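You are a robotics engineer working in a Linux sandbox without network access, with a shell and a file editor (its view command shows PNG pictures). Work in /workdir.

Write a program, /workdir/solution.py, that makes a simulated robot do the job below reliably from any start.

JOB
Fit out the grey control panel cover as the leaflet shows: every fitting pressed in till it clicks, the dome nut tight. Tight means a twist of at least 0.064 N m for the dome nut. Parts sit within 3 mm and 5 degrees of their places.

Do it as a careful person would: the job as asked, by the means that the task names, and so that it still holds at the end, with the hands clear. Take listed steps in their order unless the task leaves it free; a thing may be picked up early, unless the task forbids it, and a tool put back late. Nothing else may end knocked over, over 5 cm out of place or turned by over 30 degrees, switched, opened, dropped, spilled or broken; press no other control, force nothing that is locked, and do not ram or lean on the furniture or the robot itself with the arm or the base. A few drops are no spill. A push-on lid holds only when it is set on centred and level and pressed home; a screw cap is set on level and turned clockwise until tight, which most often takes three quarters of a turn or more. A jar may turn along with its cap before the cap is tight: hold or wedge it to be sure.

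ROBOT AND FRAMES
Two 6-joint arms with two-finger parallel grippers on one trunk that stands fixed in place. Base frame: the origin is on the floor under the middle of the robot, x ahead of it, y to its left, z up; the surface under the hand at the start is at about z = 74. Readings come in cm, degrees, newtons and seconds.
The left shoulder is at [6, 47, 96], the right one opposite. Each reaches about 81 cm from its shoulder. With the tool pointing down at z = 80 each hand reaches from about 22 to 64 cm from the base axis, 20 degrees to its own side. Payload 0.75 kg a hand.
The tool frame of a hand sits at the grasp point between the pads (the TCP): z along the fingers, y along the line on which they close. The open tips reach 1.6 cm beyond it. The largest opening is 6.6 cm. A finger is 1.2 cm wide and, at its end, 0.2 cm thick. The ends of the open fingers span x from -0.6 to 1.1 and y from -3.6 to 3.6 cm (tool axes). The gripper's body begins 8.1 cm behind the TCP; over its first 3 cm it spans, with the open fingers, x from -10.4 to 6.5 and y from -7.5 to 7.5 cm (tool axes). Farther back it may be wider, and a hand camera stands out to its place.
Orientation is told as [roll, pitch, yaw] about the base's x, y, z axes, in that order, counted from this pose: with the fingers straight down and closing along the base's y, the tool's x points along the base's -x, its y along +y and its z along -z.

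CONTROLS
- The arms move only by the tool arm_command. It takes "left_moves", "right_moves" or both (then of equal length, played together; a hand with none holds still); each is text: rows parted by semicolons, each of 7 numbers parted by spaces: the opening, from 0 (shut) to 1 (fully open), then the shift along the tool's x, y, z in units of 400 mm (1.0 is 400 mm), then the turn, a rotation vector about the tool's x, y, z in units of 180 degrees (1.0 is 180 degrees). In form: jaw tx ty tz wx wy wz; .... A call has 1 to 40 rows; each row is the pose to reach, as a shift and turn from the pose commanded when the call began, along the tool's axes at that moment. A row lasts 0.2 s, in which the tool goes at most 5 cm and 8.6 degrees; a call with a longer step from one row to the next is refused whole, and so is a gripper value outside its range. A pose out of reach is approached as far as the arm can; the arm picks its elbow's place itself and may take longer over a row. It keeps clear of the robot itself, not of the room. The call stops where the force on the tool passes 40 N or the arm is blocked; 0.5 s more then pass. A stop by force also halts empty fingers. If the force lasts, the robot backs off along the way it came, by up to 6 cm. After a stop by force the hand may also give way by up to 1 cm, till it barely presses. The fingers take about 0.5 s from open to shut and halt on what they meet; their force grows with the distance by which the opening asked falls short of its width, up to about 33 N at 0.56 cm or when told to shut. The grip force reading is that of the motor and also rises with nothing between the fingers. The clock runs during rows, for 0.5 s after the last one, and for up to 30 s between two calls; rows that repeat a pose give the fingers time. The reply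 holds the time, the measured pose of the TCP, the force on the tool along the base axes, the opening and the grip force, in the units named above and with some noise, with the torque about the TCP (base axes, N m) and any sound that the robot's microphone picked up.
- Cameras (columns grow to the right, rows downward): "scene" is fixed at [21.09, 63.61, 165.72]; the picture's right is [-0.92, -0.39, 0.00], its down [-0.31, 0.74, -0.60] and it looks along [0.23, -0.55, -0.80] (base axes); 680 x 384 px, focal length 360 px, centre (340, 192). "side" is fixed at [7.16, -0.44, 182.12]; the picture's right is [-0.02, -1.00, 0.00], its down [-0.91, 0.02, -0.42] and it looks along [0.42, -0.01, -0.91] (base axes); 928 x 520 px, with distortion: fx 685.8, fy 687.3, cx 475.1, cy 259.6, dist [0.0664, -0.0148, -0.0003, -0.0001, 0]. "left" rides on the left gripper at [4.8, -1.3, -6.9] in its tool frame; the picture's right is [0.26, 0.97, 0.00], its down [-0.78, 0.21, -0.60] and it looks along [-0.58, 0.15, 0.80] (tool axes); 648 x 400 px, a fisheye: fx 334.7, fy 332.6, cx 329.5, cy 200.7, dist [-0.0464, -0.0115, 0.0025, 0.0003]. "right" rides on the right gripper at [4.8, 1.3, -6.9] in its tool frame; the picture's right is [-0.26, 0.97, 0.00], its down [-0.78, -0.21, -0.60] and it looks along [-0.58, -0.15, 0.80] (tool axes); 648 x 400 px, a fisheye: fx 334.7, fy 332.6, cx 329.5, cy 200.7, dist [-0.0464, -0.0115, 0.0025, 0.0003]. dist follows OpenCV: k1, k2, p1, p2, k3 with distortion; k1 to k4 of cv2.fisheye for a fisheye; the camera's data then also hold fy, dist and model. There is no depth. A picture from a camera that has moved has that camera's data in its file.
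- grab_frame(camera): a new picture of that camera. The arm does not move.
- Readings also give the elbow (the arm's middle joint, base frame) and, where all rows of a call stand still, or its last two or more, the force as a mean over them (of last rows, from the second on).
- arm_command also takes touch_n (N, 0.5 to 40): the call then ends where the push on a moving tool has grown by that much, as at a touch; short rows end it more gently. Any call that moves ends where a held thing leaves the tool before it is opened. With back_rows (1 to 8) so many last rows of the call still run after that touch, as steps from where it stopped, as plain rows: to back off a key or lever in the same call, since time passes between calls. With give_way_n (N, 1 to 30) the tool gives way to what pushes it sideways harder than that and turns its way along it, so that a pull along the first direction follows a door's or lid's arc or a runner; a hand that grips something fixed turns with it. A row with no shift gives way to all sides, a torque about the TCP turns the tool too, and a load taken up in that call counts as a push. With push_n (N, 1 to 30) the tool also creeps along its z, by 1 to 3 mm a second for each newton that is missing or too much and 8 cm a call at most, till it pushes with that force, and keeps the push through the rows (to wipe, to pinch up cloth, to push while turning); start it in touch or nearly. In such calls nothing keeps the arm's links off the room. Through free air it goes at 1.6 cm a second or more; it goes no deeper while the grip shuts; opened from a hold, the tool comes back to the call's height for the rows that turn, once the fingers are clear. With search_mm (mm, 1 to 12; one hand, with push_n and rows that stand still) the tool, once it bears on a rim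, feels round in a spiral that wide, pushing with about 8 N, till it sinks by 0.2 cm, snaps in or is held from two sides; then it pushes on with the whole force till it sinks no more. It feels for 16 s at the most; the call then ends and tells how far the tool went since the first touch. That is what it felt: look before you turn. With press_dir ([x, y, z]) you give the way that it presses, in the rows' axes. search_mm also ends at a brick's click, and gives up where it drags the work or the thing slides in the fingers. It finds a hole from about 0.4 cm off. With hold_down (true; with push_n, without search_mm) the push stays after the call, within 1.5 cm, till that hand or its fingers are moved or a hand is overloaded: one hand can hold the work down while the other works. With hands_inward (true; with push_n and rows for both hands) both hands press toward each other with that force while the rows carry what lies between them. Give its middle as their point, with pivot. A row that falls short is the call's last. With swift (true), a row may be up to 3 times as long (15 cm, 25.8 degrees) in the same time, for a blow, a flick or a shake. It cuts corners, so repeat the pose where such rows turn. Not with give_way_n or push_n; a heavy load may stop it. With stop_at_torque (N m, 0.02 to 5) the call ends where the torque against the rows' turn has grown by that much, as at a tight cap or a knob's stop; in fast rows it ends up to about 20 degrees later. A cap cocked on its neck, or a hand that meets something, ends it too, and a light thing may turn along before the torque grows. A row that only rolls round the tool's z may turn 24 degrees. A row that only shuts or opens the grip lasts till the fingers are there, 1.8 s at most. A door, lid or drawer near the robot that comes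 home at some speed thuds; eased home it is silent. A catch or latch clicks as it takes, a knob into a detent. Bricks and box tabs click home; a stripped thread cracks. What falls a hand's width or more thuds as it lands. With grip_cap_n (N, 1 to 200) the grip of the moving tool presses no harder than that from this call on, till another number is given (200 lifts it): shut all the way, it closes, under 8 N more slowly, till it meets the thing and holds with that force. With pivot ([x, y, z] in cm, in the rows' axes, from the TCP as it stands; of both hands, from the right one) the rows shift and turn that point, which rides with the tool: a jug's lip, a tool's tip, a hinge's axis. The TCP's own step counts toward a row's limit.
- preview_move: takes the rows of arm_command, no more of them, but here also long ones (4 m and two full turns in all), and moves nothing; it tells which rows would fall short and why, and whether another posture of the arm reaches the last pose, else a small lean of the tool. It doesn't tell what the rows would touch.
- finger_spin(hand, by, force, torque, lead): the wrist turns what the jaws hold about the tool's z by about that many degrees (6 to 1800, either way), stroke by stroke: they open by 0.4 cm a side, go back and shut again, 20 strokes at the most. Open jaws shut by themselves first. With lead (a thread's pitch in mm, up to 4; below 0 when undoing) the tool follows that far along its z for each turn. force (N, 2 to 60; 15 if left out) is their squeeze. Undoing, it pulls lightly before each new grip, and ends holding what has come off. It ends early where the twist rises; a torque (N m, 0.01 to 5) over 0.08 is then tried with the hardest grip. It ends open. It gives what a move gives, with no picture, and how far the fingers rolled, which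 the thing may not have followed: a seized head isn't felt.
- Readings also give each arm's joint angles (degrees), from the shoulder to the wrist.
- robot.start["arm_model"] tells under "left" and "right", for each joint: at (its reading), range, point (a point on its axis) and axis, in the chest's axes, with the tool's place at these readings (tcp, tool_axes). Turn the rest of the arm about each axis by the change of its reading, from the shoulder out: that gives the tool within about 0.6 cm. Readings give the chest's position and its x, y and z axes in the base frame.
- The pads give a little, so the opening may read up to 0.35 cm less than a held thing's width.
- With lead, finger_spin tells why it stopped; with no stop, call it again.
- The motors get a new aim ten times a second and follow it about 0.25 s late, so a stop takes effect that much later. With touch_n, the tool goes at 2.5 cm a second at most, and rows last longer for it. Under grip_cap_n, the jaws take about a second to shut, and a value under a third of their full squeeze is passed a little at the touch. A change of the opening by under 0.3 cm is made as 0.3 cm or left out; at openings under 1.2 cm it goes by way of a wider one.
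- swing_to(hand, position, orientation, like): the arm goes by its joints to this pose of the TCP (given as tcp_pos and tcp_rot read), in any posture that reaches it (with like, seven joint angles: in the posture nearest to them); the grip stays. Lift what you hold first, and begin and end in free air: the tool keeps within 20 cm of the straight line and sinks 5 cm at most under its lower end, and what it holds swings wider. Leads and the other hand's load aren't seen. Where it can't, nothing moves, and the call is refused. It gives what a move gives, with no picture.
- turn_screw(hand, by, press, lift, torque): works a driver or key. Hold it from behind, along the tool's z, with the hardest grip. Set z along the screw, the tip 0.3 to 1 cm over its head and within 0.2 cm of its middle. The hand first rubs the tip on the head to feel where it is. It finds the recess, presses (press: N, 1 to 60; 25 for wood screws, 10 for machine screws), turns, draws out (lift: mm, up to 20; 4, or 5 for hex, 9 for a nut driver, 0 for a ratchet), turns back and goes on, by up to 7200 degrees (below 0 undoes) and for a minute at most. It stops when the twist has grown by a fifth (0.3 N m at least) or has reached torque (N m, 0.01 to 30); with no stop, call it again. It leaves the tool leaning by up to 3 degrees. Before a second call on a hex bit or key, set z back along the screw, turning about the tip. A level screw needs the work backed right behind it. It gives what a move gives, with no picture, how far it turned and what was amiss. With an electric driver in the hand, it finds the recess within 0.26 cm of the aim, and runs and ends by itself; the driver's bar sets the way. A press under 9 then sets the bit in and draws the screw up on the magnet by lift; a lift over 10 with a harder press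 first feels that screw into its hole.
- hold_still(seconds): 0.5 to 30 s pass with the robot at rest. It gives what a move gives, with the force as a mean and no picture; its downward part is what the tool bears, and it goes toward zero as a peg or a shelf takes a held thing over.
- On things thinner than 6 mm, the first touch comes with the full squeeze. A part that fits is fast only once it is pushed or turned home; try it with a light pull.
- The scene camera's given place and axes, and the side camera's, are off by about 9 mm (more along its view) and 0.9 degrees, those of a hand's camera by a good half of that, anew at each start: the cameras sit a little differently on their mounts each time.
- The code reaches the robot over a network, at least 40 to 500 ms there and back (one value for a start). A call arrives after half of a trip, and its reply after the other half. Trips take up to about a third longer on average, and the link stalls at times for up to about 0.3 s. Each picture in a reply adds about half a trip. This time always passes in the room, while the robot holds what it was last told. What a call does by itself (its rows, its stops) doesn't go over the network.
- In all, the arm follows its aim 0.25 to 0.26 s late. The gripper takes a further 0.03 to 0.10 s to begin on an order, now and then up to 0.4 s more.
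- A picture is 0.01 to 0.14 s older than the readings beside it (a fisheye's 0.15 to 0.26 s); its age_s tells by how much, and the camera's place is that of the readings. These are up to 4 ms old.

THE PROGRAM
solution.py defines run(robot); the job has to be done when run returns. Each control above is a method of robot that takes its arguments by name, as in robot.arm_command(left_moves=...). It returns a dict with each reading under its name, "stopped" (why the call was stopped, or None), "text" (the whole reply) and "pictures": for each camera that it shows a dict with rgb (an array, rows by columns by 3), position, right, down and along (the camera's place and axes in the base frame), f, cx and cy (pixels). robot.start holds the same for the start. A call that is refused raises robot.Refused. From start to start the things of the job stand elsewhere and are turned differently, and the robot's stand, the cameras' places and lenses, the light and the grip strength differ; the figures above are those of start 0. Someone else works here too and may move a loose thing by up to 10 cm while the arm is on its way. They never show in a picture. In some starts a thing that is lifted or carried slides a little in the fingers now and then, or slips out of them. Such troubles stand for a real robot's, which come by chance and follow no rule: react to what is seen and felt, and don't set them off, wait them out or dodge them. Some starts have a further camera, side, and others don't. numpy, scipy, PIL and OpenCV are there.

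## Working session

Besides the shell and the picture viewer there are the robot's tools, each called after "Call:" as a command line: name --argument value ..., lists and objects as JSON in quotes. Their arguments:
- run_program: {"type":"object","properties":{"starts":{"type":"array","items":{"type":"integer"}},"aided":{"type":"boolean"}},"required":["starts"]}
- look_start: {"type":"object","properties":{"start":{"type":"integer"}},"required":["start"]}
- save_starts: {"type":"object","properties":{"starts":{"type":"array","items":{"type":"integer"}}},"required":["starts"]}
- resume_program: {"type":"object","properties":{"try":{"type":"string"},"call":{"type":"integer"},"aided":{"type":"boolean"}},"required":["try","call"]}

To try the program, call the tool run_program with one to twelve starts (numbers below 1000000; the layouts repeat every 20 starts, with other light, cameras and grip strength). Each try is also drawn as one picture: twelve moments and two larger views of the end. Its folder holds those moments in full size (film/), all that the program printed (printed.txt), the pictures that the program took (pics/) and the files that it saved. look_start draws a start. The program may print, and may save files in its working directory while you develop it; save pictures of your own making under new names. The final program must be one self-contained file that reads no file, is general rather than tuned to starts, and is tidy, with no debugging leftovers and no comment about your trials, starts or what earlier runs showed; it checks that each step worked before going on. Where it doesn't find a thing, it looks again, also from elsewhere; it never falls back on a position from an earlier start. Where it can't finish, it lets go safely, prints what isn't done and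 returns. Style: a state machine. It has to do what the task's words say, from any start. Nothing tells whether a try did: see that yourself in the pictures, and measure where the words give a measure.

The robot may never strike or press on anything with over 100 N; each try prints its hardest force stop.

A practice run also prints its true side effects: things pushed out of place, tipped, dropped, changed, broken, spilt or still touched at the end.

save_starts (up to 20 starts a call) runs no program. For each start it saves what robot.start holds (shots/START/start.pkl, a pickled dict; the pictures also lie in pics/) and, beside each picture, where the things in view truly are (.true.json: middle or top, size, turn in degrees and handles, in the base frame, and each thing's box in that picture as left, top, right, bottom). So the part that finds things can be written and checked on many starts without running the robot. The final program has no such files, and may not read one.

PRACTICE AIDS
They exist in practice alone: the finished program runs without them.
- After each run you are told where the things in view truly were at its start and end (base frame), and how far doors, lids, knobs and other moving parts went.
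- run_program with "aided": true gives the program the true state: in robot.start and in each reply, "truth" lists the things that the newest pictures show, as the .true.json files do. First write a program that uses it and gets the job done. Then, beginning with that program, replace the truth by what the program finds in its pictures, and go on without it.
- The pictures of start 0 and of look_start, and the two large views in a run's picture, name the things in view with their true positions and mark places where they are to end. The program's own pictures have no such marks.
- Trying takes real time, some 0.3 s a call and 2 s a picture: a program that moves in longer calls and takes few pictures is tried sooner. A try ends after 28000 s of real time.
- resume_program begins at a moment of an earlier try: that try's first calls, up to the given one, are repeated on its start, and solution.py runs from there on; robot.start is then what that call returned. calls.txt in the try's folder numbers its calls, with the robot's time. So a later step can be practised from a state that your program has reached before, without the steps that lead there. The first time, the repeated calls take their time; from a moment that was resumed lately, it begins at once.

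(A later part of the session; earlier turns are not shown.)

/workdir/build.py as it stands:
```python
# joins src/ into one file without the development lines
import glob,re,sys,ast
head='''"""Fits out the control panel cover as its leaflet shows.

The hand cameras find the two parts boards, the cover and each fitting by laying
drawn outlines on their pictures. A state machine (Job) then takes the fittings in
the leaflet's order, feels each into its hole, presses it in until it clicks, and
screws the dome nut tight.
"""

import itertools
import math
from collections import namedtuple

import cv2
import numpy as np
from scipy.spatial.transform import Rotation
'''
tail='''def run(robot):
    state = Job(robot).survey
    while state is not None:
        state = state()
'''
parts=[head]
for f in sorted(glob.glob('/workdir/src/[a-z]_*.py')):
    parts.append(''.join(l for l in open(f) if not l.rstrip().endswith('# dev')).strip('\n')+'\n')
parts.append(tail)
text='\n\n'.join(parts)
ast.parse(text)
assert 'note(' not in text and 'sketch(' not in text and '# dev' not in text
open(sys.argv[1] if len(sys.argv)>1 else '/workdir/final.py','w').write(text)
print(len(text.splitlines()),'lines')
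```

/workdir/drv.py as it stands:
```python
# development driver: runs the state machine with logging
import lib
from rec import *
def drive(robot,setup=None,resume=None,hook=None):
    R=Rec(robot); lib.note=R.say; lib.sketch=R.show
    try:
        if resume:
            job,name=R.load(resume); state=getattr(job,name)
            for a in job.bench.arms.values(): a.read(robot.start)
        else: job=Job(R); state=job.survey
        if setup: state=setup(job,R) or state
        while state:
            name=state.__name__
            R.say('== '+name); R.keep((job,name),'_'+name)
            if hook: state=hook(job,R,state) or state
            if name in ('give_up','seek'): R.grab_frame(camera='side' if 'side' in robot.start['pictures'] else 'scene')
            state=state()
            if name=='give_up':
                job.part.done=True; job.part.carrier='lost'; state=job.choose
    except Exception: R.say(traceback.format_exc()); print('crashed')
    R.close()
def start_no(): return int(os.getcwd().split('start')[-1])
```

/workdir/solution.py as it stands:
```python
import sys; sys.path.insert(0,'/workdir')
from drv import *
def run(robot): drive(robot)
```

```bash
cd /workdir && python3 build.py solution.py && wc -l solution.py && diff solution.py bak/final_052.py && echo same && awk 'length>125' solution.py | wc -l && grep -n -i -E "dev|debug|trial|try [0-9]|start [0-9]|truth|open\(|pickle|imwrite|np\.save|np\.load" solution.py | head -40
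```

```text
1973 lines
1973 solution.py
same
0
713:        """How many standard deviations lie between a sighting and what was expected."""
```

```bash
cd /workdir && ls; ls runs | tail -15; cat lg.sh; cat ends.py
```

```text
F.json
P.json
P2.json
__pycache__
att.pkl
att_old.pkl
ba.py
bak
bias.py
build.py
cal.py
cam.py
cmp.py
collect.py
dev.py
dr.py
dropx.py
drv.py
e1.py
ed.py
ends.py
exp.py
far.pkl
final.py
fing.py
fit0.py
hands.pkl
kd.py
kin.py
layouts.pkl
lb.sh
lg.sh
lib.py
mont.py
near_032.pkl
new.pkl
nutx.py
nuty.py
o1.txt
o2.txt
old.pkl
pics
plt.py
pmodel.py
probe.py
rec.py
res.sh
rp.py
runs
runs.txt
sc.py
sh2.py
shots
sol_dev.py
solution.py
src
src_v1
start0
t1.py
t10.py
t11.py
t12.py
t13.py
t14.py
t15.py
t16.py
t17.py
t18.py
t19.py
t2.py
t20.py
t21.py
t22.py
t23.py
t24.py
t25.py
t26.py
t27.py
t28.py
t29.py
t3.py
t30.py
t31.py
t32.py
t33.py
t34.py
t35.py
t36.py
t37.py
t4.py
t5.py
t6.py
t7.py
t8.py
t9.py
tr.py
upg.py
v
va.pkl
vb.pkl
vc.pkl
views0.pkl
views1.pkl
049_start261
050_start261
051_start258
052_start262
052_start263
052_start264
052_start265
052_start266
052_start267
052_start268
052_start269
052_start270
052_start271
052_start273
052_start274
#!/bin/bash
# compact log: lg.sh run [from-call]
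sed -e 's/np.float64//g; s/arm_command//; s/grab_frame.*/pic/; s/  */ /g; s/\([0-9]\.[0-9][0-9]\)[0-9]\{4,\}/\1/g; s/\[ /[/g; s/ w=[0-9]*//' runs/$1/dev.txt | grep -v -e 'stops so far' -e '>> stopped' | awk -v from=${2:-0} -v to=${3:-99999} '/^#/{n=substr($1,2)+0} n>=from && n<=to' | cut -c1-${W:-200}
import sys,glob,cv2,numpy as np
tiles=[]
for d in sorted(glob.glob('runs/%s_start*'%sys.argv[1])):
    im=cv2.imread(sorted(glob.glob(d+'/film/*.png'))[-1])
    hsv=cv2.cvtColor(im,cv2.COLOR_BGR2HSV)
    h,w=im.shape[:2]
    cx,cy=int(w*0.48),int(h*0.54)
    t=im[cy-int(h*.2):cy+int(h*.2),cx-int(w*.14):cx+int(w*.14)]
    t=cv2.resize(t,(480,390),interpolation=cv2.INTER_CUBIC); cv2.putText(t,d.split('start')[1],(5,25),0,0.8,(0,255,255),2); tiles.append(t)
while len(tiles)%4: tiles.append(tiles[0]*0)
cv2.imwrite('v/a.png',np.vstack([np.hstack(tiles[i:i+4]) for i in range(0,len(tiles),4)])); print(im.shape)
```

Call:
run_program --starts '[276,277,279,281,292,295,300,302,305,309,314,318]' --aided false

```text
start 276: the program ran to its end; ended at 1531 s after 719 calls; force stops 0; side effects: none; picture: runs/053_start276/film.png
truly, at the start (base frame, cm): stop collar middle [50.2, -35.7, 76.2], turned -92.0 degrees; display bezel middle [63.3, 46.4, 76.2], turned -100.0 degrees; vent grille middle [61.4, 36.0, 76.2], turned -100.0 degrees; vent grille middle [58.5, -23.7, 76.2], turned -92.0 degrees; lamp lens middle [51.6, -22.0, 76.4], turned -92.0 degrees; lamp lens middle [54.3, 35.8, 76.4], turned -100.0 degrees; lamp lens middle [55.3, 41.2, 76.4], turned -100.0 degrees; push key middle [49.2, 37.7, 76.2], turned -100.0 degrees; push key middle [46.2, -22.8, 76.2], turned -92.0 degrees; rubber grommet middle [56.5, 48.1, 76.2], turned -100.0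 degrees; rubber grommet middle [51.4, -28.0, 76.2], turned -92.0 degrees; cable gland middle [50.0, 44.2, 76.5], turned -100.0 degrees; push rivet middle [44.2, 38.1, 76.0], turned -100.0 degrees; push rivet middle [44.9, 43.0, 76.0], turned -100.0 degrees; push rivet middle [41.2, -22.2, 76.0], turned -92.0 degrees; push rivet middle [41.1, -27.2, 76.0], turned -92.0 degrees
truly, at the end (base frame, cm): stop collar middle [48.1, -4.0, 79.2], turned -86.0 degrees; display bezel middle [58.8, 5.0, 79.2], turned -90.0 degrees; vent grille middle [58.8, 14.5, 79.2], turned -90.0 degrees; vent grille middle [58.7, -4.5, 79.2], turned -90.0 degrees; lamp lens middle [52.8, 9.5, 79.4], turned -35.0 degrees; lamp lens middle [52.8, 5.0, 79.4], turned -127.0 degrees; lamp lens middle [52.7, 0.5, 79.4], turned -124.0 degrees; push key middle [47.2, 7.6, 79.2], turned -90.0 degrees; push key middle [47.1, 2.4, 79.2], turned -90.0 degrees; rubber grommet middle [53.4, 18.5, 79.3], turned -138.0 degrees; rubber grommet middle [53.3, -8.5, 79.3], turned -73.0 degrees; cable gland middle [48.2, 14.0, 79.6], turned -88.0 degrees; push rivet middle [61.2, 19.8, 79.1], turned -110.0 degrees; push rivet middle [45.6, 19.8, 79.1], turned -130.0 degrees; push rivet middle [61.1, -9.8, 79.1], turned -65.0 degrees; push rivet middle [45.5, -9.8, 79.1], turned -79.0 degrees
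The red lamp isn't where it was; looking for it.
The gland has sprung out; pressing it in again.
The gland has sprung out; pressing it in again.
The gland has sprung out; pressing it in again.
The gland has sprung out; pressing it in again.
The gland has sprung out; pressing it in again.
The gland has sprung out; pressing it in again.
All fittings are in and the dome nut is tight.

start 277: the program ran to its end; ended at 733 s after 320 calls; force stops 0; side effects: none; picture: runs/053_start277/film.png
truly, at the start (base frame, cm): stop collar middle [60.1, -37.4, 76.2], turned -89.0 degrees; display bezel middle [51.9, 45.9, 76.2], turned -103.0 degrees; vent grille middle [49.6, 35.7, 76.2], turned -103.0 degrees; vent grille middle [68.0, -25.1, 76.2], turned -89.0 degrees; lamp lens middle [60.9, -23.7, 76.4], turned -89.0 degrees; lamp lens middle [42.4, 35.7, 76.4], turned -103.0 degrees; lamp lens middle [43.6, 41.1, 76.4], turned -103.0 degrees; push key middle [37.5, 37.9, 76.2], turned -103.0 degrees; push key middle [55.7, -24.8, 76.2], turned -89.0 degrees; rubber grommet middle [45.2, 47.9, 76.2], turned -103.0 degrees; rubber grommet middle [61.0, -29.7, 76.2], turned -89.0 degrees; cable gland middle [38.5, 44.3, 76.5], turned -103.0 degrees; push rivet middle [32.5, 38.5, 76.0], turned -103.0 degrees; push rivet middle [33.4, 43.4, 76.0], turned -103.0 degrees; push rivet middle [50.7, -24.3, 76.0], turned -89.0 degrees; push rivet middle [50.7, -29.3, 76.0], turned -89.0 degrees
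truly, at the end (base frame, cm): stop collar middle [59.9, -37.5, 76.2], turned -89.0 degrees; display bezel middle [51.9, 45.9, 76.2], turned -103.0 degrees; vent grille middle [58.6, 14.6, 79.2], turned -90.0 degrees; vent grille middle [58.6, -4.4, 79.2], turned -90.0 degrees; lamp lens middle [52.6, 9.6, 79.4], turned -32.0 degrees; lamp lens middle [52.6, 5.1, 79.4], turned -124.0 degrees; lamp lens middle [52.6, 0.6, 79.4], turned -160.0 degrees; push key middle [50.4, 7.4, 80.5], turned -71.0 degrees; push key middle [55.4, -24.9, 76.2], turned -89.0 degrees; rubber grommet middle [53.2, 18.6, 79.3], turned -140.0 degrees; rubber grommet middle [53.2, -8.4, 79.3], turned -73.0 degrees; cable gland middle [38.5, 44.3, 76.5], turned -103.0 degrees; push rivet middle [61.0, 19.9, 79.1], turned -69.0 degrees; push rivet middle [45.4, 19.9, 79.1], turned -129.0 degrees; push rivet middle [61.0, -9.7, 79.1], turned -78.0 degrees; push rivet middle [45.4, -9.7, 79.1], turned -70.0 degrees
The key isn't in the hand; looking for it.
The key isn't where it was; looking for it.
Not fitted: key, key, gland, bezel, collar, nut, stop button, window.

start 279: the program ran to its end; ended at 1094 s after 586 calls; force stops 0; side effects: none; picture: runs/053_start279/film.png
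truly, at the start (base frame, cm): stop collar middle [46.7, -39.6, 76.2], turned -93.0 degrees; display bezel middle [62.7, 43.1, 76.2], turned -113.0 degrees; vent grille middle [58.6, 33.4, 76.2], turned -113.0 degrees; vent grille middle [55.4, -27.9, 76.2], turned -93.0 degrees; lamp lens middle [48.5, -26.0, 76.4], turned -93.0 degrees; lamp lens middle [51.6, 34.7, 76.4], turned -113.0 degrees; lamp lens middle [53.7, 39.8, 76.4], turned -113.0 degrees; push key middle [47.1, 37.7, 76.2], turned -113.0 degrees; push key middle [43.1, -26.7, 76.2], turned -93.0 degrees; rubber grommet middle [56.4, 46.2, 76.2], turned -113.0 degrees; rubber grommet middle [48.1, -32.0, 76.2], turned -93.0 degrees; cable gland middle [49.2, 43.8, 76.5], turned -113.0 degrees; push rivet middle [42.3, 39.2, 76.0], turned -113.0 degrees; push rivet middle [44.0, 43.9, 76.0], turned -113.0 degrees; push rivet middle [38.1, -25.9, 76.0], turned -93.0 degrees; push rivet middle [37.9, -30.9, 76.0], turned -93.0 degrees
truly, at the end (base frame, cm): stop collar middle [48.2, -4.0, 79.2], turned -85.0 degrees; display bezel middle [58.8, 5.0, 79.2], turned -90.0 degrees; vent grille middle [58.8, 14.5, 79.2], turned -90.0 degrees; vent grille middle [58.8, -4.5, 79.2], turned -90.0 degrees; lamp lens middle [52.8, 9.5, 79.4], turned -29.0 degrees; lamp lens middle [52.8, 5.0, 79.4], turned -140.0 degrees; lamp lens middle [52.8, 0.5, 79.4], turned -160.0 degrees; push key middle [47.2, 7.6, 79.2], turned -90.0 degrees; push key middle [47.2, 2.4, 79.3], turned -90.0 degrees; rubber grommet middle [53.4, 18.5, 79.3], turned -143.0 degrees; rubber grommet middle [53.4, -8.5, 79.3], turned -74.0 degrees; cable gland middle [48.1, 14.0, 79.5], turned -90.0 degrees; push rivet middle [61.2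, 19.8, 79.1], turned -131.0 degrees; push rivet middle [45.6, 19.8, 79.1], turned -140.0 degrees; push rivet middle [61.2, -9.8, 79.1], turned -64.0 degrees; push rivet middle [45.6, -9.8, 79.1], turned -81.0 degrees
The red lamp isn't where it was; looking for it.
The gland has sprung out; pressing it in again.
All fittings are in and the dome nut is tight.

start 281: the program ran to its end; ended at 823 s after 390 calls; force stops 0; side effects: none; picture: runs/053_start281/film.png
truly, at the start (base frame, cm): stop collar middle [47.5, -37.1, 76.2], turned -98.0 degrees; display bezel middle [50.0, 46.8, 76.2], turned -79.0 degrees; vent grille middle [52.0, 36.5, 76.2], turned -79.0 degrees; vent grille middle [57.2, -26.2, 76.2], turned -98.0 degrees; lamp lens middle [50.5, -23.7, 76.4], turned -98.0 degrees; lamp lens middle [45.5, 33.6, 76.4], turned -79.0 degrees; lamp lens middle [44.4, 39.0, 76.4], turned -79.0 degrees; push key middle [40.1, 33.6, 76.2], turned -79.0 degrees; push key middle [45.1, -24.0, 76.2], turned -98.0 degrees; rubber grommet middle [43.0, 45.9, 76.2], turned -79.0 degrees; rubber grommet middle [49.6, -29.7, 76.2], turned -98.0 degrees; cable gland middle [38.4, 39.9, 76.5], turned -79.0 degrees; push rivet middle [35.3, 32.1, 76.0], turned -79.0 degrees; push rivet middle [34.1, 37.0, 76.0], turned -79.0 degrees; push rivet middle [40.2, -22.7, 76.0], turned -98.0 degrees; push rivet middle [39.5, -27.7, 76.0], turned -98.0 degrees
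truly, at the end (base frame, cm): stop collar middle [48.1, -4.0, 79.2], turned -86.0 degrees; display bezel middle [59.8, 25.8, 77.3], turned -90.0 degrees; vent grille middle [58.7, 14.5, 79.2], turned -90.0 degrees; vent grille middle [58.6, -4.5, 79.2], turned -91.0 degrees; lamp lens middle [52.7, 9.5, 79.4], turned -50.0 degrees; lamp lens middle [52.7, 5.0, 79.4], turned -100.0 degrees; lamp lens middle [52.6, 0.5, 79.4], turned -90.0 degrees; push key middle [47.0, 7.6, 79.2], turned -90.0 degrees; push key middle [47.1, 2.4, 79.2], turned -90.0 degrees; rubber grommet middle [53.3, 18.5, 79.3], turned -108.0 degrees; rubber grommet middle [53.2, -8.5, 79.3], turned -72.0 degrees; cable gland middle [48.1, 14.0, 79.6], turned -90.0 degrees; push rivet middle [61.1, 19.8, 79.1], turned -79.0 degrees; push rivet middle [45.5, 19.8, 79.1], turned -91.0 degrees; push rivet middle [61.0, -9.8, 79.1], turned -78.0 degrees; push rivet middle [45.4, -9.8, 79.1], turned -90.0 degrees
The bezel isn't in the hand; looking for it.
Not fitted: bezel, nut, stop button, window.

start 292: the program ran to its end; ended at 1358 s after 602 calls; force stops 1, the hardest at 40 N; side effects: none; picture: runs/053_start292/film.png
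truly, at the start (base frame, cm): stop collar middle [39.9, -36.9, 76.2], turned -107.0 degrees; display bezel middle [64.9, 43.4, 76.2], turned -89.0 degrees; vent grille middle [65.1, 32.9, 76.2], turned -89.0 degrees; vent grille middle [51.2, -27.7, 76.2], turned -107.0 degrees; lamp lens middle [45.0, -24.1, 76.4], turned -107.0 degrees; lamp lens middle [58.1, 31.2, 76.4], turned -89.0 degrees; lamp lens middle [58.0, 36.7, 76.4], turned -89.0 degrees; push key middle [52.8, 32.1, 76.2], turned -89.0 degrees; push key middle [39.6, -23.5, 76.2], turned -107.0 degrees; rubber grommet middle [57.9, 43.7, 76.2], turned -89.0 degrees; rubber grommet middle [43.2, -29.9, 76.2], turned -107.0 degrees; cable gland middle [52.3, 38.6, 76.5], turned -89.0 degrees; push rivet middle [47.8, 31.6, 76.0], turned -89.0 degrees; push rivet middle [47.5, 36.6, 76.0], turned -89.0 degrees; push rivet middle [35.0, -21.5, 76.0], turned -107.0 degrees; push rivet middle [33.5, -26.3, 76.0], turned -107.0 degrees
truly, at the end (base frame, cm): stop collar middle [48.2, -4.0, 79.2], turned -88.0 degrees; display bezel middle [58.8, 5.0, 79.2], turned -90.0 degrees; vent grille middle [58.8, 14.5, 79.2], turned -90.0 degrees; vent grille middle [58.8, -4.5, 79.2], turned -91.0 degrees; lamp lens middle [52.8, 9.5, 79.4], turned -60.0 degrees; lamp lens middle [52.8, 5.0, 79.4], turned -108.0 degrees; lamp lens middle [52.8, 0.5, 79.4], turned -125.0 degrees; push key middle [47.2, 7.6, 79.2], turned -90.0 degrees; push key middle [47.2, 2.4, 79.3], turned -90.0 degrees; rubber grommet middle [53.4, 18.5, 79.3], turned -107.0 degrees; rubber grommet middle [53.3, -8.5, 79.3], turned -74.0 degrees; cable gland middle [48.1, 14.0, 79.5], turned -90.0 degrees; push rivet middle [61.2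, 19.8, 79.1], turned -90.0 degrees; push rivet middle [45.6, 19.8, 79.1], turned -109.0 degrees; push rivet middle [61.1, -9.8, 79.1], turned -129.0 degrees; push rivet middle [45.5, -9.8, 79.1], turned -100.0 degrees
The gland has sprung out; pressing it in again.
The gland has sprung out; pressing it in again.
The gland has sprung out; pressing it in again.
All fittings are in and the dome nut is tight.

start 295: the program ran to its end; ended at 1071 s after 584 calls; force stops 3, the hardest at 40 N; side effects: none; picture: runs/053_start295/film.png
truly, at the start (base frame, cm): stop collar middle [44.9, -39.0, 76.2], turned -91.0 degrees; display bezel middle [69.6, 43.6, 76.2], turned -88.0 degrees; vent grille middle [70.0, 33.2, 76.2], turned -88.0 degrees; vent grille middle [53.1, -26.9, 76.2], turned -91.0 degrees; lamp lens middle [46.1, -25.3, 76.4], turned -91.0 degrees; lamp lens middle [63.0, 31.4, 76.4], turned -88.0 degrees; lamp lens middle [62.8, 36.9, 76.4], turned -88.0 degrees; push key middle [57.7, 32.2, 76.2], turned -88.0 degrees; push key middle [40.8, -26.2, 76.2], turned -91.0 degrees; rubber grommet middle [62.6, 43.9, 76.2], turned -88.0 degrees; rubber grommet middle [46.0, -31.3, 76.2], turned -91.0 degrees; cable gland middle [57.0, 38.7, 76.5], turned -88.0 degrees; push rivet middle [52.7, 31.5, 76.0], turned -88.0 degrees; push rivet middle [52.3, 36.5, 76.0], turned -88.0 degrees; push rivet middle [35.8, -25.7, 76.0], turned -91.0 degrees; push rivet middle [35.7, -30.7, 76.0], turned -91.0 degrees
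truly, at the end (base frame, cm): stop collar middle [48.2, -4.0, 79.2], turned -92.0 degrees; display bezel middle [58.8, 5.0, 79.2], turned -90.0 degrees; vent grille middle [58.8, 14.5, 79.2], turned -90.0 degrees; vent grille middle [58.8, -4.5, 79.2], turned -90.0 degrees; lamp lens middle [52.8, 9.5, 79.4], turned -40.0 degrees; lamp lens middle [52.8, 5.0, 79.4], turned -108.0 degrees; lamp lens middle [52.8, 0.5, 79.4], turned -119.0 degrees; push key middle [47.2, 7.6, 79.2], turned -90.0 degrees; push key middle [47.2, 2.4, 79.2], turned -90.0 degrees; rubber grommet middle [53.4, 18.5, 79.3], turned -120.0 degrees; rubber grommet middle [53.3, -8.5, 79.3], turned -76.0 degrees; cable gland middle [48.2, 14.0, 79.6], turned -90.0 degrees; push rivet middle [61.2, 19.8, 79.1], turned -100.0 degrees; push rivet middle [45.6, 19.8, 79.1], turned -110.0 degrees; push rivet middle [61.1, -9.8, 79.1], turned -68.0 degrees; push rivet middle [45.5, -9.8, 79.1], turned -80.0 degrees
The gland has sprung out; pressing it in again.
All fittings are in and the dome nut is tight.

start 300: the program ran to its end; ended at 1370 s after 612 calls; force stops 3, the hardest at 40 N; side effects: none; picture: runs/053_start300/film.png
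truly, at the start (base frame, cm): stop collar middle [51.7, -39.4, 76.2], turned -89.0 degrees; display bezel middle [58.4, 46.4, 76.2], turned -90.0 degrees; vent grille middle [58.4, 35.9, 76.2], turned -90.0 degrees; vent grille middle [59.4, -27.0, 76.2], turned -89.0 degrees; lamp lens middle [52.3, -25.6, 76.4], turned -89.0 degrees; lamp lens middle [51.3, 34.5, 76.4], turned -90.0 degrees; lamp lens middle [51.4, 40.0, 76.4], turned -90.0 degrees; push key middle [46.0, 35.5, 76.2], turned -90.0 degrees; push key middle [47.1, -26.8, 76.2], turned -89.0 degrees; rubber grommet middle [51.4, 47.0, 76.2], turned -90.0 degrees; rubber grommet middle [52.5, -31.6, 76.2], turned -89.0 degrees; cable gland middle [45.7, 42.0, 76.5], turned -90.0 degrees; push rivet middle [41.0, 35.0, 76.0], turned -90.0 degrees; push rivet middle [40.9, 40.0, 76.0], turned -90.0 degrees; push rivet middle [42.0, -26.4, 76.0], turned -89.0 degrees; push rivet middle [42.2, -31.4, 76.0], turned -89.0 degrees
truly, at the end (base frame, cm): stop collar middle [48.1, -4.0, 79.2], turned -85.0 degrees; display bezel middle [58.7, 5.0, 79.2], turned -90.0 degrees; vent grille middle [58.7, 14.5, 79.2], turned -90.0 degrees; vent grille middle [58.7, -4.5, 79.2], turned -90.0 degrees; lamp lens middle [52.7, 9.5, 79.4], turned -32.0 degrees; lamp lens middle [52.7, 5.0, 79.4], turned -120.0 degrees; lamp lens middle [52.7, 0.5, 79.4], turned -142.0 degrees; push key middle [47.1, 7.7, 79.2], turned -90.0 degrees; push key middle [47.1, 2.5, 79.3], turned -90.0 degrees; rubber grommet middle [53.3, 18.5, 79.3], turned -121.0 degrees; rubber grommet middle [53.3, -8.5, 79.3], turned -73.0 degrees; cable gland middle [48.1, 14.1, 79.6], turned -90.0 degrees; push rivet middle [61.1, 19.8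, 79.1], turned -99.0 degrees; push rivet middle [45.5, 19.8, 79.1], turned -109.0 degrees; push rivet middle [61.1, -9.8, 79.1], turned -60.0 degrees; push rivet middle [45.5, -9.8, 79.1], turned -70.0 degrees
The gland has sprung out; pressing it in again.
All fittings are in and the dome nut is tight.

start 302: the program ran to its end; ended at 1167 s after 609 calls; force stops 5, the hardest at 40 N; side effects: none; picture: runs/053_start302/film.png
truly, at the start (base frame, cm): stop collar middle [54.1, -33.5, 76.2], turned -91.0 degrees; display bezel middle [55.1, 43.2, 76.2], turned -88.0 degrees; vent grille middle [55.5, 32.7, 76.2], turned -88.0 degrees; vent grille middle [62.2, -21.4, 76.2], turned -91.0 degrees; lamp lens middle [55.3, -19.8, 76.4], turned -91.0 degrees; lamp lens middle [48.5, 31.0, 76.4], turned -88.0 degrees; lamp lens middle [48.3, 36.5, 76.4], turned -88.0 degrees; push key middle [43.2, 31.8, 76.2], turned -88.0 degrees; push key middle [49.9, -20.8, 76.2], turned -91.0 degrees; rubber grommet middle [48.0, 43.5, 76.2], turned -88.0 degrees; rubber grommet middle [55.2, -25.8, 76.2], turned -91.0 degrees; cable gland middle [42.5, 38.3, 76.5], turned -88.0 degrees; push rivet middle [38.2, 31.1, 76.0], turned -88.0 degrees; push rivet middle [37.8, 36.1, 76.0], turned -88.0 degrees; push rivet middle [45.0, -20.2, 76.0], turned -91.0 degrees; push rivet middle [44.9, -25.2, 76.0], turned -91.0 degrees
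truly, at the end (base frame, cm): stop collar middle [48.2, -4.0, 79.2], turned -88.0 degrees; display bezel middle [58.8, 5.0, 79.2], turned -90.0 degrees; vent grille middle [58.8, 14.5, 79.2], turned -90.0 degrees; vent grille middle [58.8, -4.5, 79.2], turned -91.0 degrees; lamp lens middle [52.8, 9.5, 79.4], turned -39.0 degrees; lamp lens middle [52.8, 5.0, 79.4], turned -110.0 degrees; lamp lens middle [52.8, 0.5, 79.4], turned -107.0 degrees; push key middle [47.2, 7.6, 79.2], turned -90.0 degrees; push key middle [47.2, 2.4, 79.2], turned -90.0 degrees; rubber grommet middle [53.4, 18.5, 79.3], turned -97.0 degrees; rubber grommet middle [53.4, -8.5, 79.3], turned -73.0 degrees; cable gland middle [48.2, 14.0, 79.5], turned -90.0 degrees; push rivet middle [61.2, 19.8, 79.1], turned -91.0 degrees; push rivet middle [45.6, 19.8, 79.1], turned -100.0 degrees; push rivet middle [61.2, -9.8, 79.1], turned -78.0 degrees; push rivet middle [45.6, -9.8, 79.1], turned -81.0 degrees
The bezel won't go in as it is held; taking it afresh.
The gland has sprung out; pressing it in again.
All fittings are in and the dome nut is tight.

start 305: the program ran to its end; ended at 1088 s after 556 calls; force stops 0; side effects: none; picture: runs/053_start305/film.png
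truly, at the start (base frame, cm): stop collar middle [41.7, -37.7, 76.2], turned -109.0 degrees; display bezel middle [54.0, 42.9, 76.2], turned -86.0 degrees; vent grille middle [54.7, 32.5, 76.2], turned -86.0 degrees; vent grille middle [53.2, -28.7, 76.2], turned -109.0 degrees; lamp lens middle [47.1, -25.0, 76.4], turned -109.0 degrees; lamp lens middle [47.8, 30.5, 76.4], turned -86.0 degrees; lamp lens middle [47.4, 36.0, 76.4], turned -86.0 degrees; push key middle [42.5, 31.1, 76.2], turned -86.0 degrees; push key middle [41.7, -24.3, 76.2], turned -109.0 degrees; rubber grommet middle [47.0, 43.0, 76.2], turned -86.0 degrees; rubber grommet middle [45.1, -30.7, 76.2], turned -109.0 degrees; cable gland middle [41.6, 37.6, 76.5], turned -86.0 degrees; push rivet middle [37.5, 30.3, 76.0], turned -86.0 degrees; push rivet middle [37.0, 35.2, 76.0], turned -86.0 degrees; push rivet middle [37.2, -22.2, 76.0], turned -109.0 degrees; push rivet middle [35.6, -26.9, 76.0], turned -109.0 degrees
truly, at the end (base frame, cm): stop collar middle [48.2, -4.0, 79.2], turned -88.0 degrees; display bezel middle [58.8, 5.0, 79.2], turned -90.0 degrees; vent grille middle [58.8, 14.5, 79.2], turned -90.0 degrees; vent grille middle [58.8, -4.5, 79.2], turned -90.0 degrees; lamp lens middle [52.8, 9.5, 79.4], turned -57.0 degrees; lamp lens middle [52.8, 5.0, 79.4], turned -99.0 degrees; lamp lens middle [52.8, 0.5, 79.4], turned -102.0 degrees; push key middle [47.2, 7.6, 79.2], turned -90.0 degrees; push key middle [47.2, 2.3, 79.2], turned -90.0 degrees; rubber grommet middle [53.4, 18.5, 79.3], turned -101.0 degrees; rubber grommet middle [53.4, -8.5, 79.3], turned -89.0 degrees; cable gland middle [48.2, 14.0, 79.6], turned -90.0 degrees; push rivet middle [61.2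, 19.8, 79.1], turned -110.0 degrees; push rivet middle [45.6, 19.8, 79.1], turned -99.0 degrees; push rivet middle [61.2, -9.8, 79.1], turned -79.0 degrees; push rivet middle [45.6, -9.8, 79.1], turned -99.0 degrees
All fittings are in and the dome nut is tight.

start 309: the program ran to its end; ended at 1120 s after 594 calls; force stops 0; side effects: none; picture: runs/053_start309/film.png
truly, at the start (base frame, cm): stop collar middle [56.6, -40.3, 76.2], turned -84.0 degrees; display bezel middle [51.3, 49.9, 76.2], turned -61.0 degrees; vent grille middle [56.3, 40.7, 76.2], turned -61.0 degrees; vent grille middle [63.4, -27.4, 76.2], turned -84.0 degrees; lamp lens middle [56.2, -26.6, 76.4], turned -84.0 degrees; lamp lens middle [50.9, 36.0, 76.4], turned -61.0 degrees; lamp lens middle [48.3, 40.9, 76.4], turned -61.0 degrees; push key middle [45.8, 34.4, 76.2], turned -61.0 degrees; push key middle [51.1, -28.1, 76.2], turned -84.0 degrees; rubber grommet middle [44.9, 47.0, 76.2], turned -61.0 degrees; rubber grommet middle [56.8, -32.5, 76.2], turned -84.0 degrees; cable gland middle [42.3, 39.9, 76.5], turned -61.0 degrees; push rivet middle [41.6, 31.5, 76.0], turned -61.0 degrees; push rivet middle [39.1, 35.8, 76.0], turned -61.0 degrees; push rivet middle [46.0, -28.1, 76.0], turned -84.0 degrees; push rivet middle [46.5, -33.1, 76.0], turned -84.0 degrees
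truly, at the end (base frame, cm): stop collar middle [48.2, -4.0, 79.2], turned -85.0 degrees; display bezel middle [58.8, 5.0, 79.2], turned -90.0 degrees; vent grille middle [58.8, 14.5, 79.2], turned -90.0 degrees; vent grille middle [58.7, -4.5, 79.2], turned -90.0 degrees; lamp lens middle [52.8, 9.5, 79.4], turned -31.0 degrees; lamp lens middle [52.8, 5.0, 79.4], turned -90.0 degrees; lamp lens middle [52.8, 0.5, 79.4], turned -81.0 degrees; push key middle [47.2, 7.6, 79.2], turned -90.0 degrees; push key middle [47.1, 2.4, 79.3], turned -90.0 degrees; rubber grommet middle [53.4, 18.5, 79.3], turned -95.0 degrees; rubber grommet middle [53.3, -8.5, 79.3], turned -63.0 degrees; cable gland middle [48.2, 14.0, 79.6], turned -90.0 degrees; push rivet middle [61.2, 19.8, 79.1], turned -71.0 degrees; push rivet middle [45.6, 19.8, 79.1], turned -80.0 degrees; push rivet middle [61.1, -9.8, 79.1], turned -60.0 degrees; push rivet middle [45.5, -9.8, 79.1], turned -59.0 degrees
The window isn't where it was; looking for it.
All fittings are in and the dome nut is tight.

start 314: the program ran to its end; ended at 1334 s after 673 calls; force stops 1, the hardest at 46 N; side effects: none; picture: runs/053_start314/film.png
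truly, at the start (base frame, cm): stop collar middle [52.2, -37.0, 76.2], turned -86.0 degrees; display bezel middle [59.9, 47.2, 76.2], turned -96.0 degrees; vent grille middle [58.8, 36.8, 76.2], turned -96.0 degrees; vent grille middle [59.4, -24.3, 76.2], turned -86.0 degrees; lamp lens middle [52.3, -23.3, 76.4], turned -86.0 degrees; lamp lens middle [51.7, 35.9, 76.4], turned -96.0 degrees; lamp lens middle [52.3, 41.4, 76.4], turned -96.0 degrees; push key middle [46.6, 37.4, 76.2], turned -96.0 degrees; push key middle [47.0, -24.7, 76.2], turned -86.0 degrees; rubber grommet middle [53.0, 48.4, 76.2], turned -96.0 degrees; rubber grommet middle [52.7, -29.3, 76.2], turned -86.0 degrees; cable gland middle [46.8, 44.0, 76.5], turned -96.0 degrees; push rivet middle [41.5, 37.4, 76.0], turned -96.0 degrees; push rivet middle [41.8, 42.4, 76.0], turned -96.0 degrees; push rivet middle [42.0, -24.5, 76.0], turned -86.0 degrees; push rivet middle [42.4, -29.5, 76.0], turned -86.0 degrees
truly, at the end (base frame, cm): stop collar middle [48.2, -4.0, 79.2], turned -82.0 degrees; display bezel middle [58.8, 5.0, 79.2], turned -90.0 degrees; vent grille middle [58.7, 14.5, 79.2], turned -89.0 degrees; vent grille middle [58.8, -4.5, 79.2], turned -90.0 degrees; lamp lens middle [52.7, 9.5, 79.4], turned 23.0 degrees; lamp lens middle [52.8, 5.0, 79.4], turned -119.0 degrees; lamp lens middle [52.8, 0.5, 79.4], turned -122.0 degrees; push key middle [47.1, 7.6, 79.2], turned -90.0 degrees; push key middle [47.2, 2.4, 79.2], turned -90.0 degrees; rubber grommet middle [53.3, 18.5, 79.3], turned -143.0 degrees; rubber grommet middle [53.4, -8.5, 79.3], turned -72.0 degrees; cable gland middle [48.1, 14.0, 79.6], turned -92.0 degrees; push rivet middle [61.1, 19.8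, 79.1], turned -110.0 degrees; push rivet middle [45.5, 19.8, 79.1], turned -120.0 degrees; push rivet middle [61.2, -9.8, 79.1], turned -57.0 degrees; push rivet middle [45.6, -9.8, 79.1], turned -70.0 degrees
The green lamp won't go in as it is held; taking it afresh.
The red lamp isn't where it was; looking for it.
The gland has sprung out; pressing it in again.
The gland has sprung out; pressing it in again.
The gland has sprung out; pressing it in again.
The gland has sprung out; pressing it in again.
The gland has sprung out; pressing it in again.
The gland has sprung out; pressing it in again.
All fittings are in and the dome nut is tight.

start 318: the program ran to its end; ended at 1042 s after 564 calls; force stops 0; side effects: none; picture: runs/053_start318/film.png
truly, at the start (base frame, cm): stop collar middle [46.8, -38.9, 76.2], turned -64.0 degrees; display bezel middle [59.0, 44.5, 76.2], turned -103.0 degrees; vent grille middle [56.6, 34.3, 76.2], turned -103.0 degrees; vent grille middle [48.7, -24.4, 76.2], turned -64.0 degrees; lamp lens middle [41.7, -26.2, 76.4], turned -64.0 degrees; lamp lens middle [49.4, 34.4, 76.4], turned -103.0 degrees; lamp lens middle [50.7, 39.8, 76.4], turned -103.0 degrees; push key middle [44.5, 36.6, 76.2], turned -103.0 degrees; push key middle [37.4, -29.4, 76.2], turned -64.0 degrees; rubber grommet middle [52.3, 46.6, 76.2], turned -103.0 degrees; rubber grommet middle [44.4, -31.5, 76.2], turned -64.0 degrees; cable gland middle [45.6, 43.0, 76.5], turned -103.0 degrees; push rivet middle [39.5, 37.3, 76.0], turned -103.0 degrees; push rivet middle [40.5, 42.2, 76.0], turned -103.0 degrees; push rivet middle [32.7, -31.1, 76.0], turned -64.0 degrees; push rivet middle [34.9, -35.6, 76.0], turned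 -64.0 degrees
truly, at the end (base frame, cm): stop collar middle [48.1, -4.0, 79.2], turned -81.0 degrees; display bezel middle [58.7, 5.0, 79.2], turned -90.0 degrees; vent grille middle [58.7, 14.5, 79.2], turned -90.0 degrees; vent grille middle [58.7, -4.5, 79.2], turned -89.0 degrees; lamp lens middle [52.7, 9.5, 79.4], turned -10.0 degrees; lamp lens middle [52.7, 5.0, 79.4], turned -130.0 degrees; lamp lens middle [52.7, 0.5, 79.4], turned -149.0 degrees; push key middle [47.1, 7.6, 79.2], turned -90.0 degrees; push key middle [47.1, 2.4, 79.2], turned -90.0 degrees; rubber grommet middle [53.3, 18.5, 79.3], turned -131.0 degrees; rubber grommet middle [53.3, -8.5, 79.3], turned -51.0 degrees; cable gland middle [48.1, 14.0, 79.5], turned -88.0 degrees; push rivet middle [61.1, 19.8, 79.1], turned -91.0 degrees; push rivet middle [45.5, 19.8, 79.1], turned -130.0 degrees; push rivet middle [61.1, -9.8, 79.1], turned -88.0 degrees; push rivet middle [45.5, -9.8, 79.1], turned -40.0 degrees
The gland has sprung out; pressing it in again.
The gland has sprung out; pressing it in again.
The gland has sprung out; pressing it in again.
All fittings are in and the dome nut is tight.
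```

View /workdir/runs/053_start277/film.png

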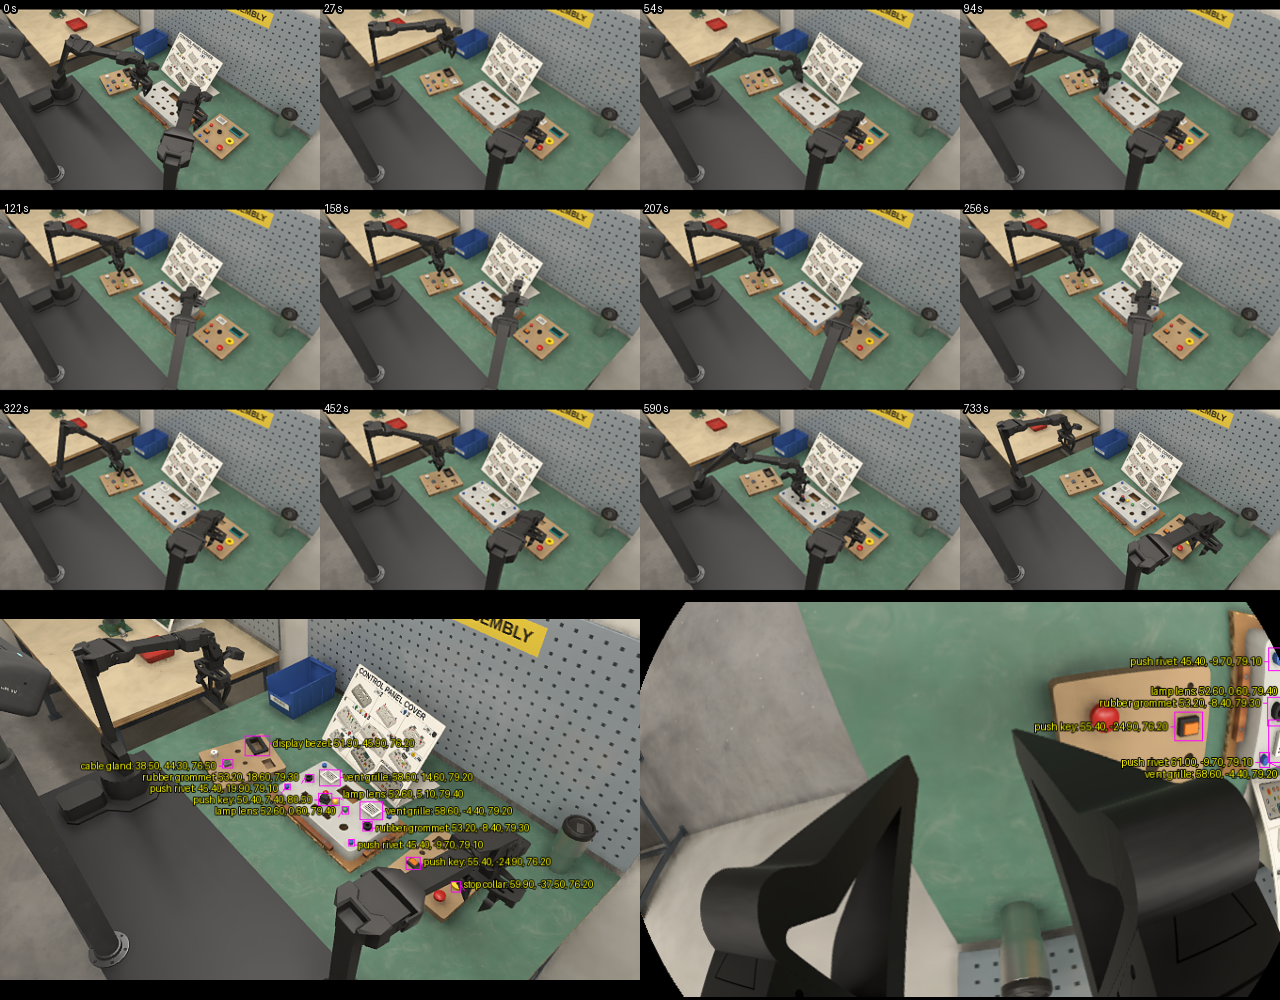

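View /workdir/runs/053_start281/film.png

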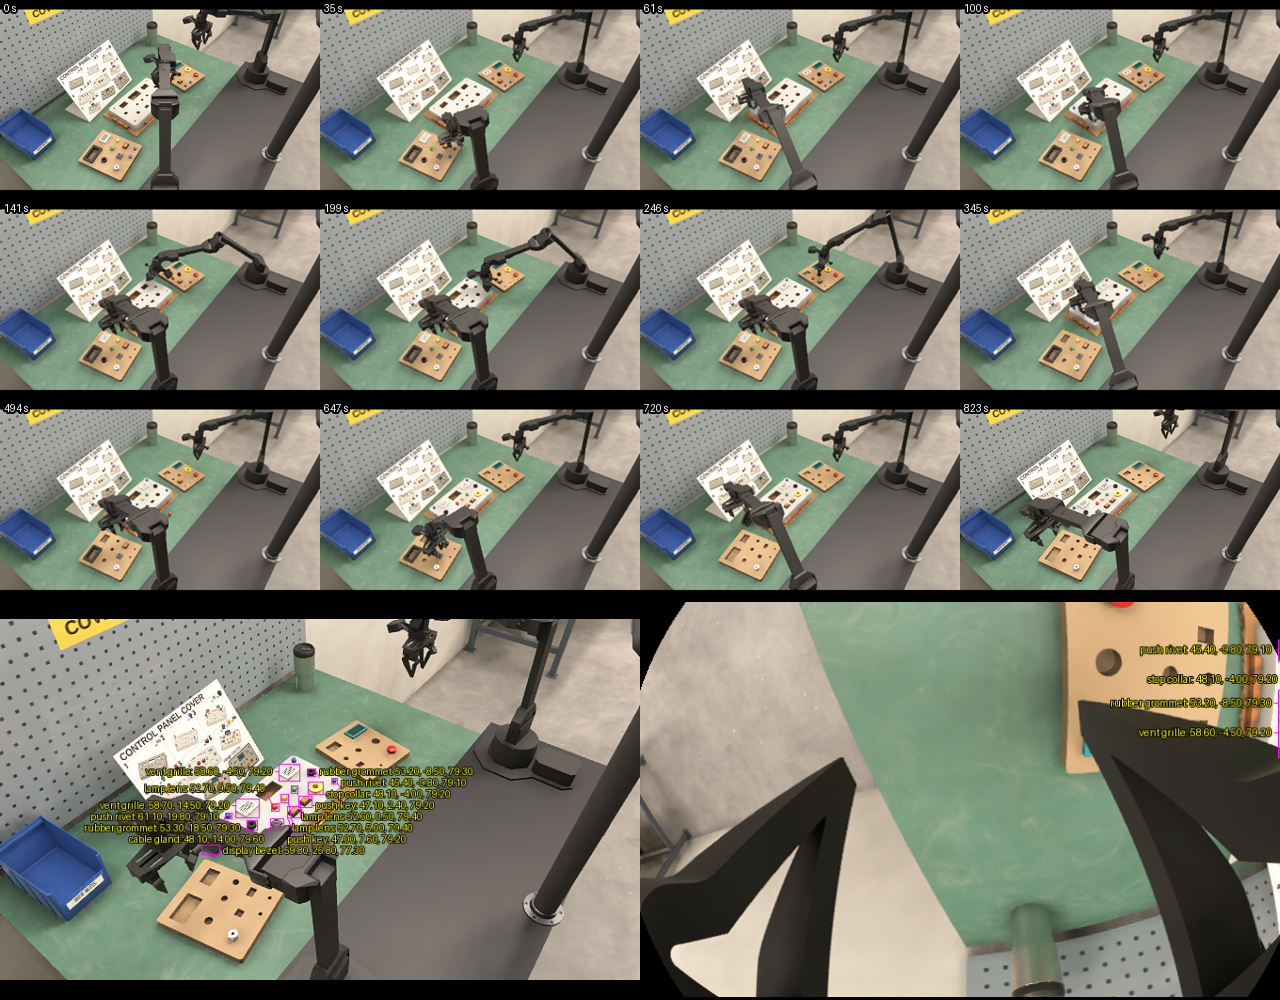

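```bash
cd /workdir && cp solution.py bak/final_053.py; ls runs/053_start277 runs/053_start281; ls runs/053_start277/pics | tail -30; tail -45 runs/053_start277/calls.txt | cut -c1-200; wc -l src/*.py
```

```text
runs/053_start277:
calls.txt
film
film.png
pics
printed.txt
solution.py

runs/053_start281:
calls.txt
film
film.png
pics
printed.txt
solution.py
315_left.json
315_left.png
318_left.json
318_left.png
323_left.json
323_left.png
326_left.json
326_left.png
329_left.json
329_left.png
333_left.json
333_left.png
336_left.json
336_left.png
339_left.json
339_left.png
343_left.json
343_left.png
346_left.json
346_left.png
349_left.json
349_left.png
352_left.json
352_left.png
355_left.json
355_left.png
359_left.json
359_left.png
362_left.json
362_left.png
276 589.8 s arm_command
277 590.7 s arm_command
278 591.5 s arm_command
279 591.7 s grab_frame
280 600.6 s arm_command
281 601.5 s arm_command
282 601.6 s grab_frame
283 615.1 s arm_command
284 616.0 s arm_command
285 616.1 s grab_frame
286 621.9 s arm_command
287 622.7 s arm_command
288 622.9 s grab_frame
289 637.2 s arm_command
290 638.1 s arm_command
291 638.3 s grab_frame
292 643.5 s arm_command
293 644.3 s arm_command
294 644.5 s grab_frame
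295 663.4 s arm_command
296 664.3 s arm_command
297 664.4 s grab_frame
298 674.3 s arm_command
299 675.2 s arm_command
300 675.3 s grab_frame
301 680.0 s arm_command
302 680.9 s arm_command
303 681.0 s grab_frame
304 685.4 s arm_command
305 686.3 s arm_command
306 686.5 s grab_frame
307 697.3 s arm_command
308 698.2 s arm_command
309 698.4 s grab_frame
310 707.8 s arm_command
311 708.6 s arm_command
312 708.8 s grab_frame
313 713.5 s arm_command
314 714.3 s arm_command
315 714.5 s grab_frame
316 721.9 s arm_command
317 723.0 s arm_command
318 724.6 s arm_command
319 729.9 s arm_command
320 733.0 s arm_command
   114 src/a_geom.py
   146 src/b_model.py
   374 src/c_vision.py
   222 src/d_arms.py
   196 src/e_kit.py
   285 src/f_bench.py
   662 src/g_job.py
  1999 total
```

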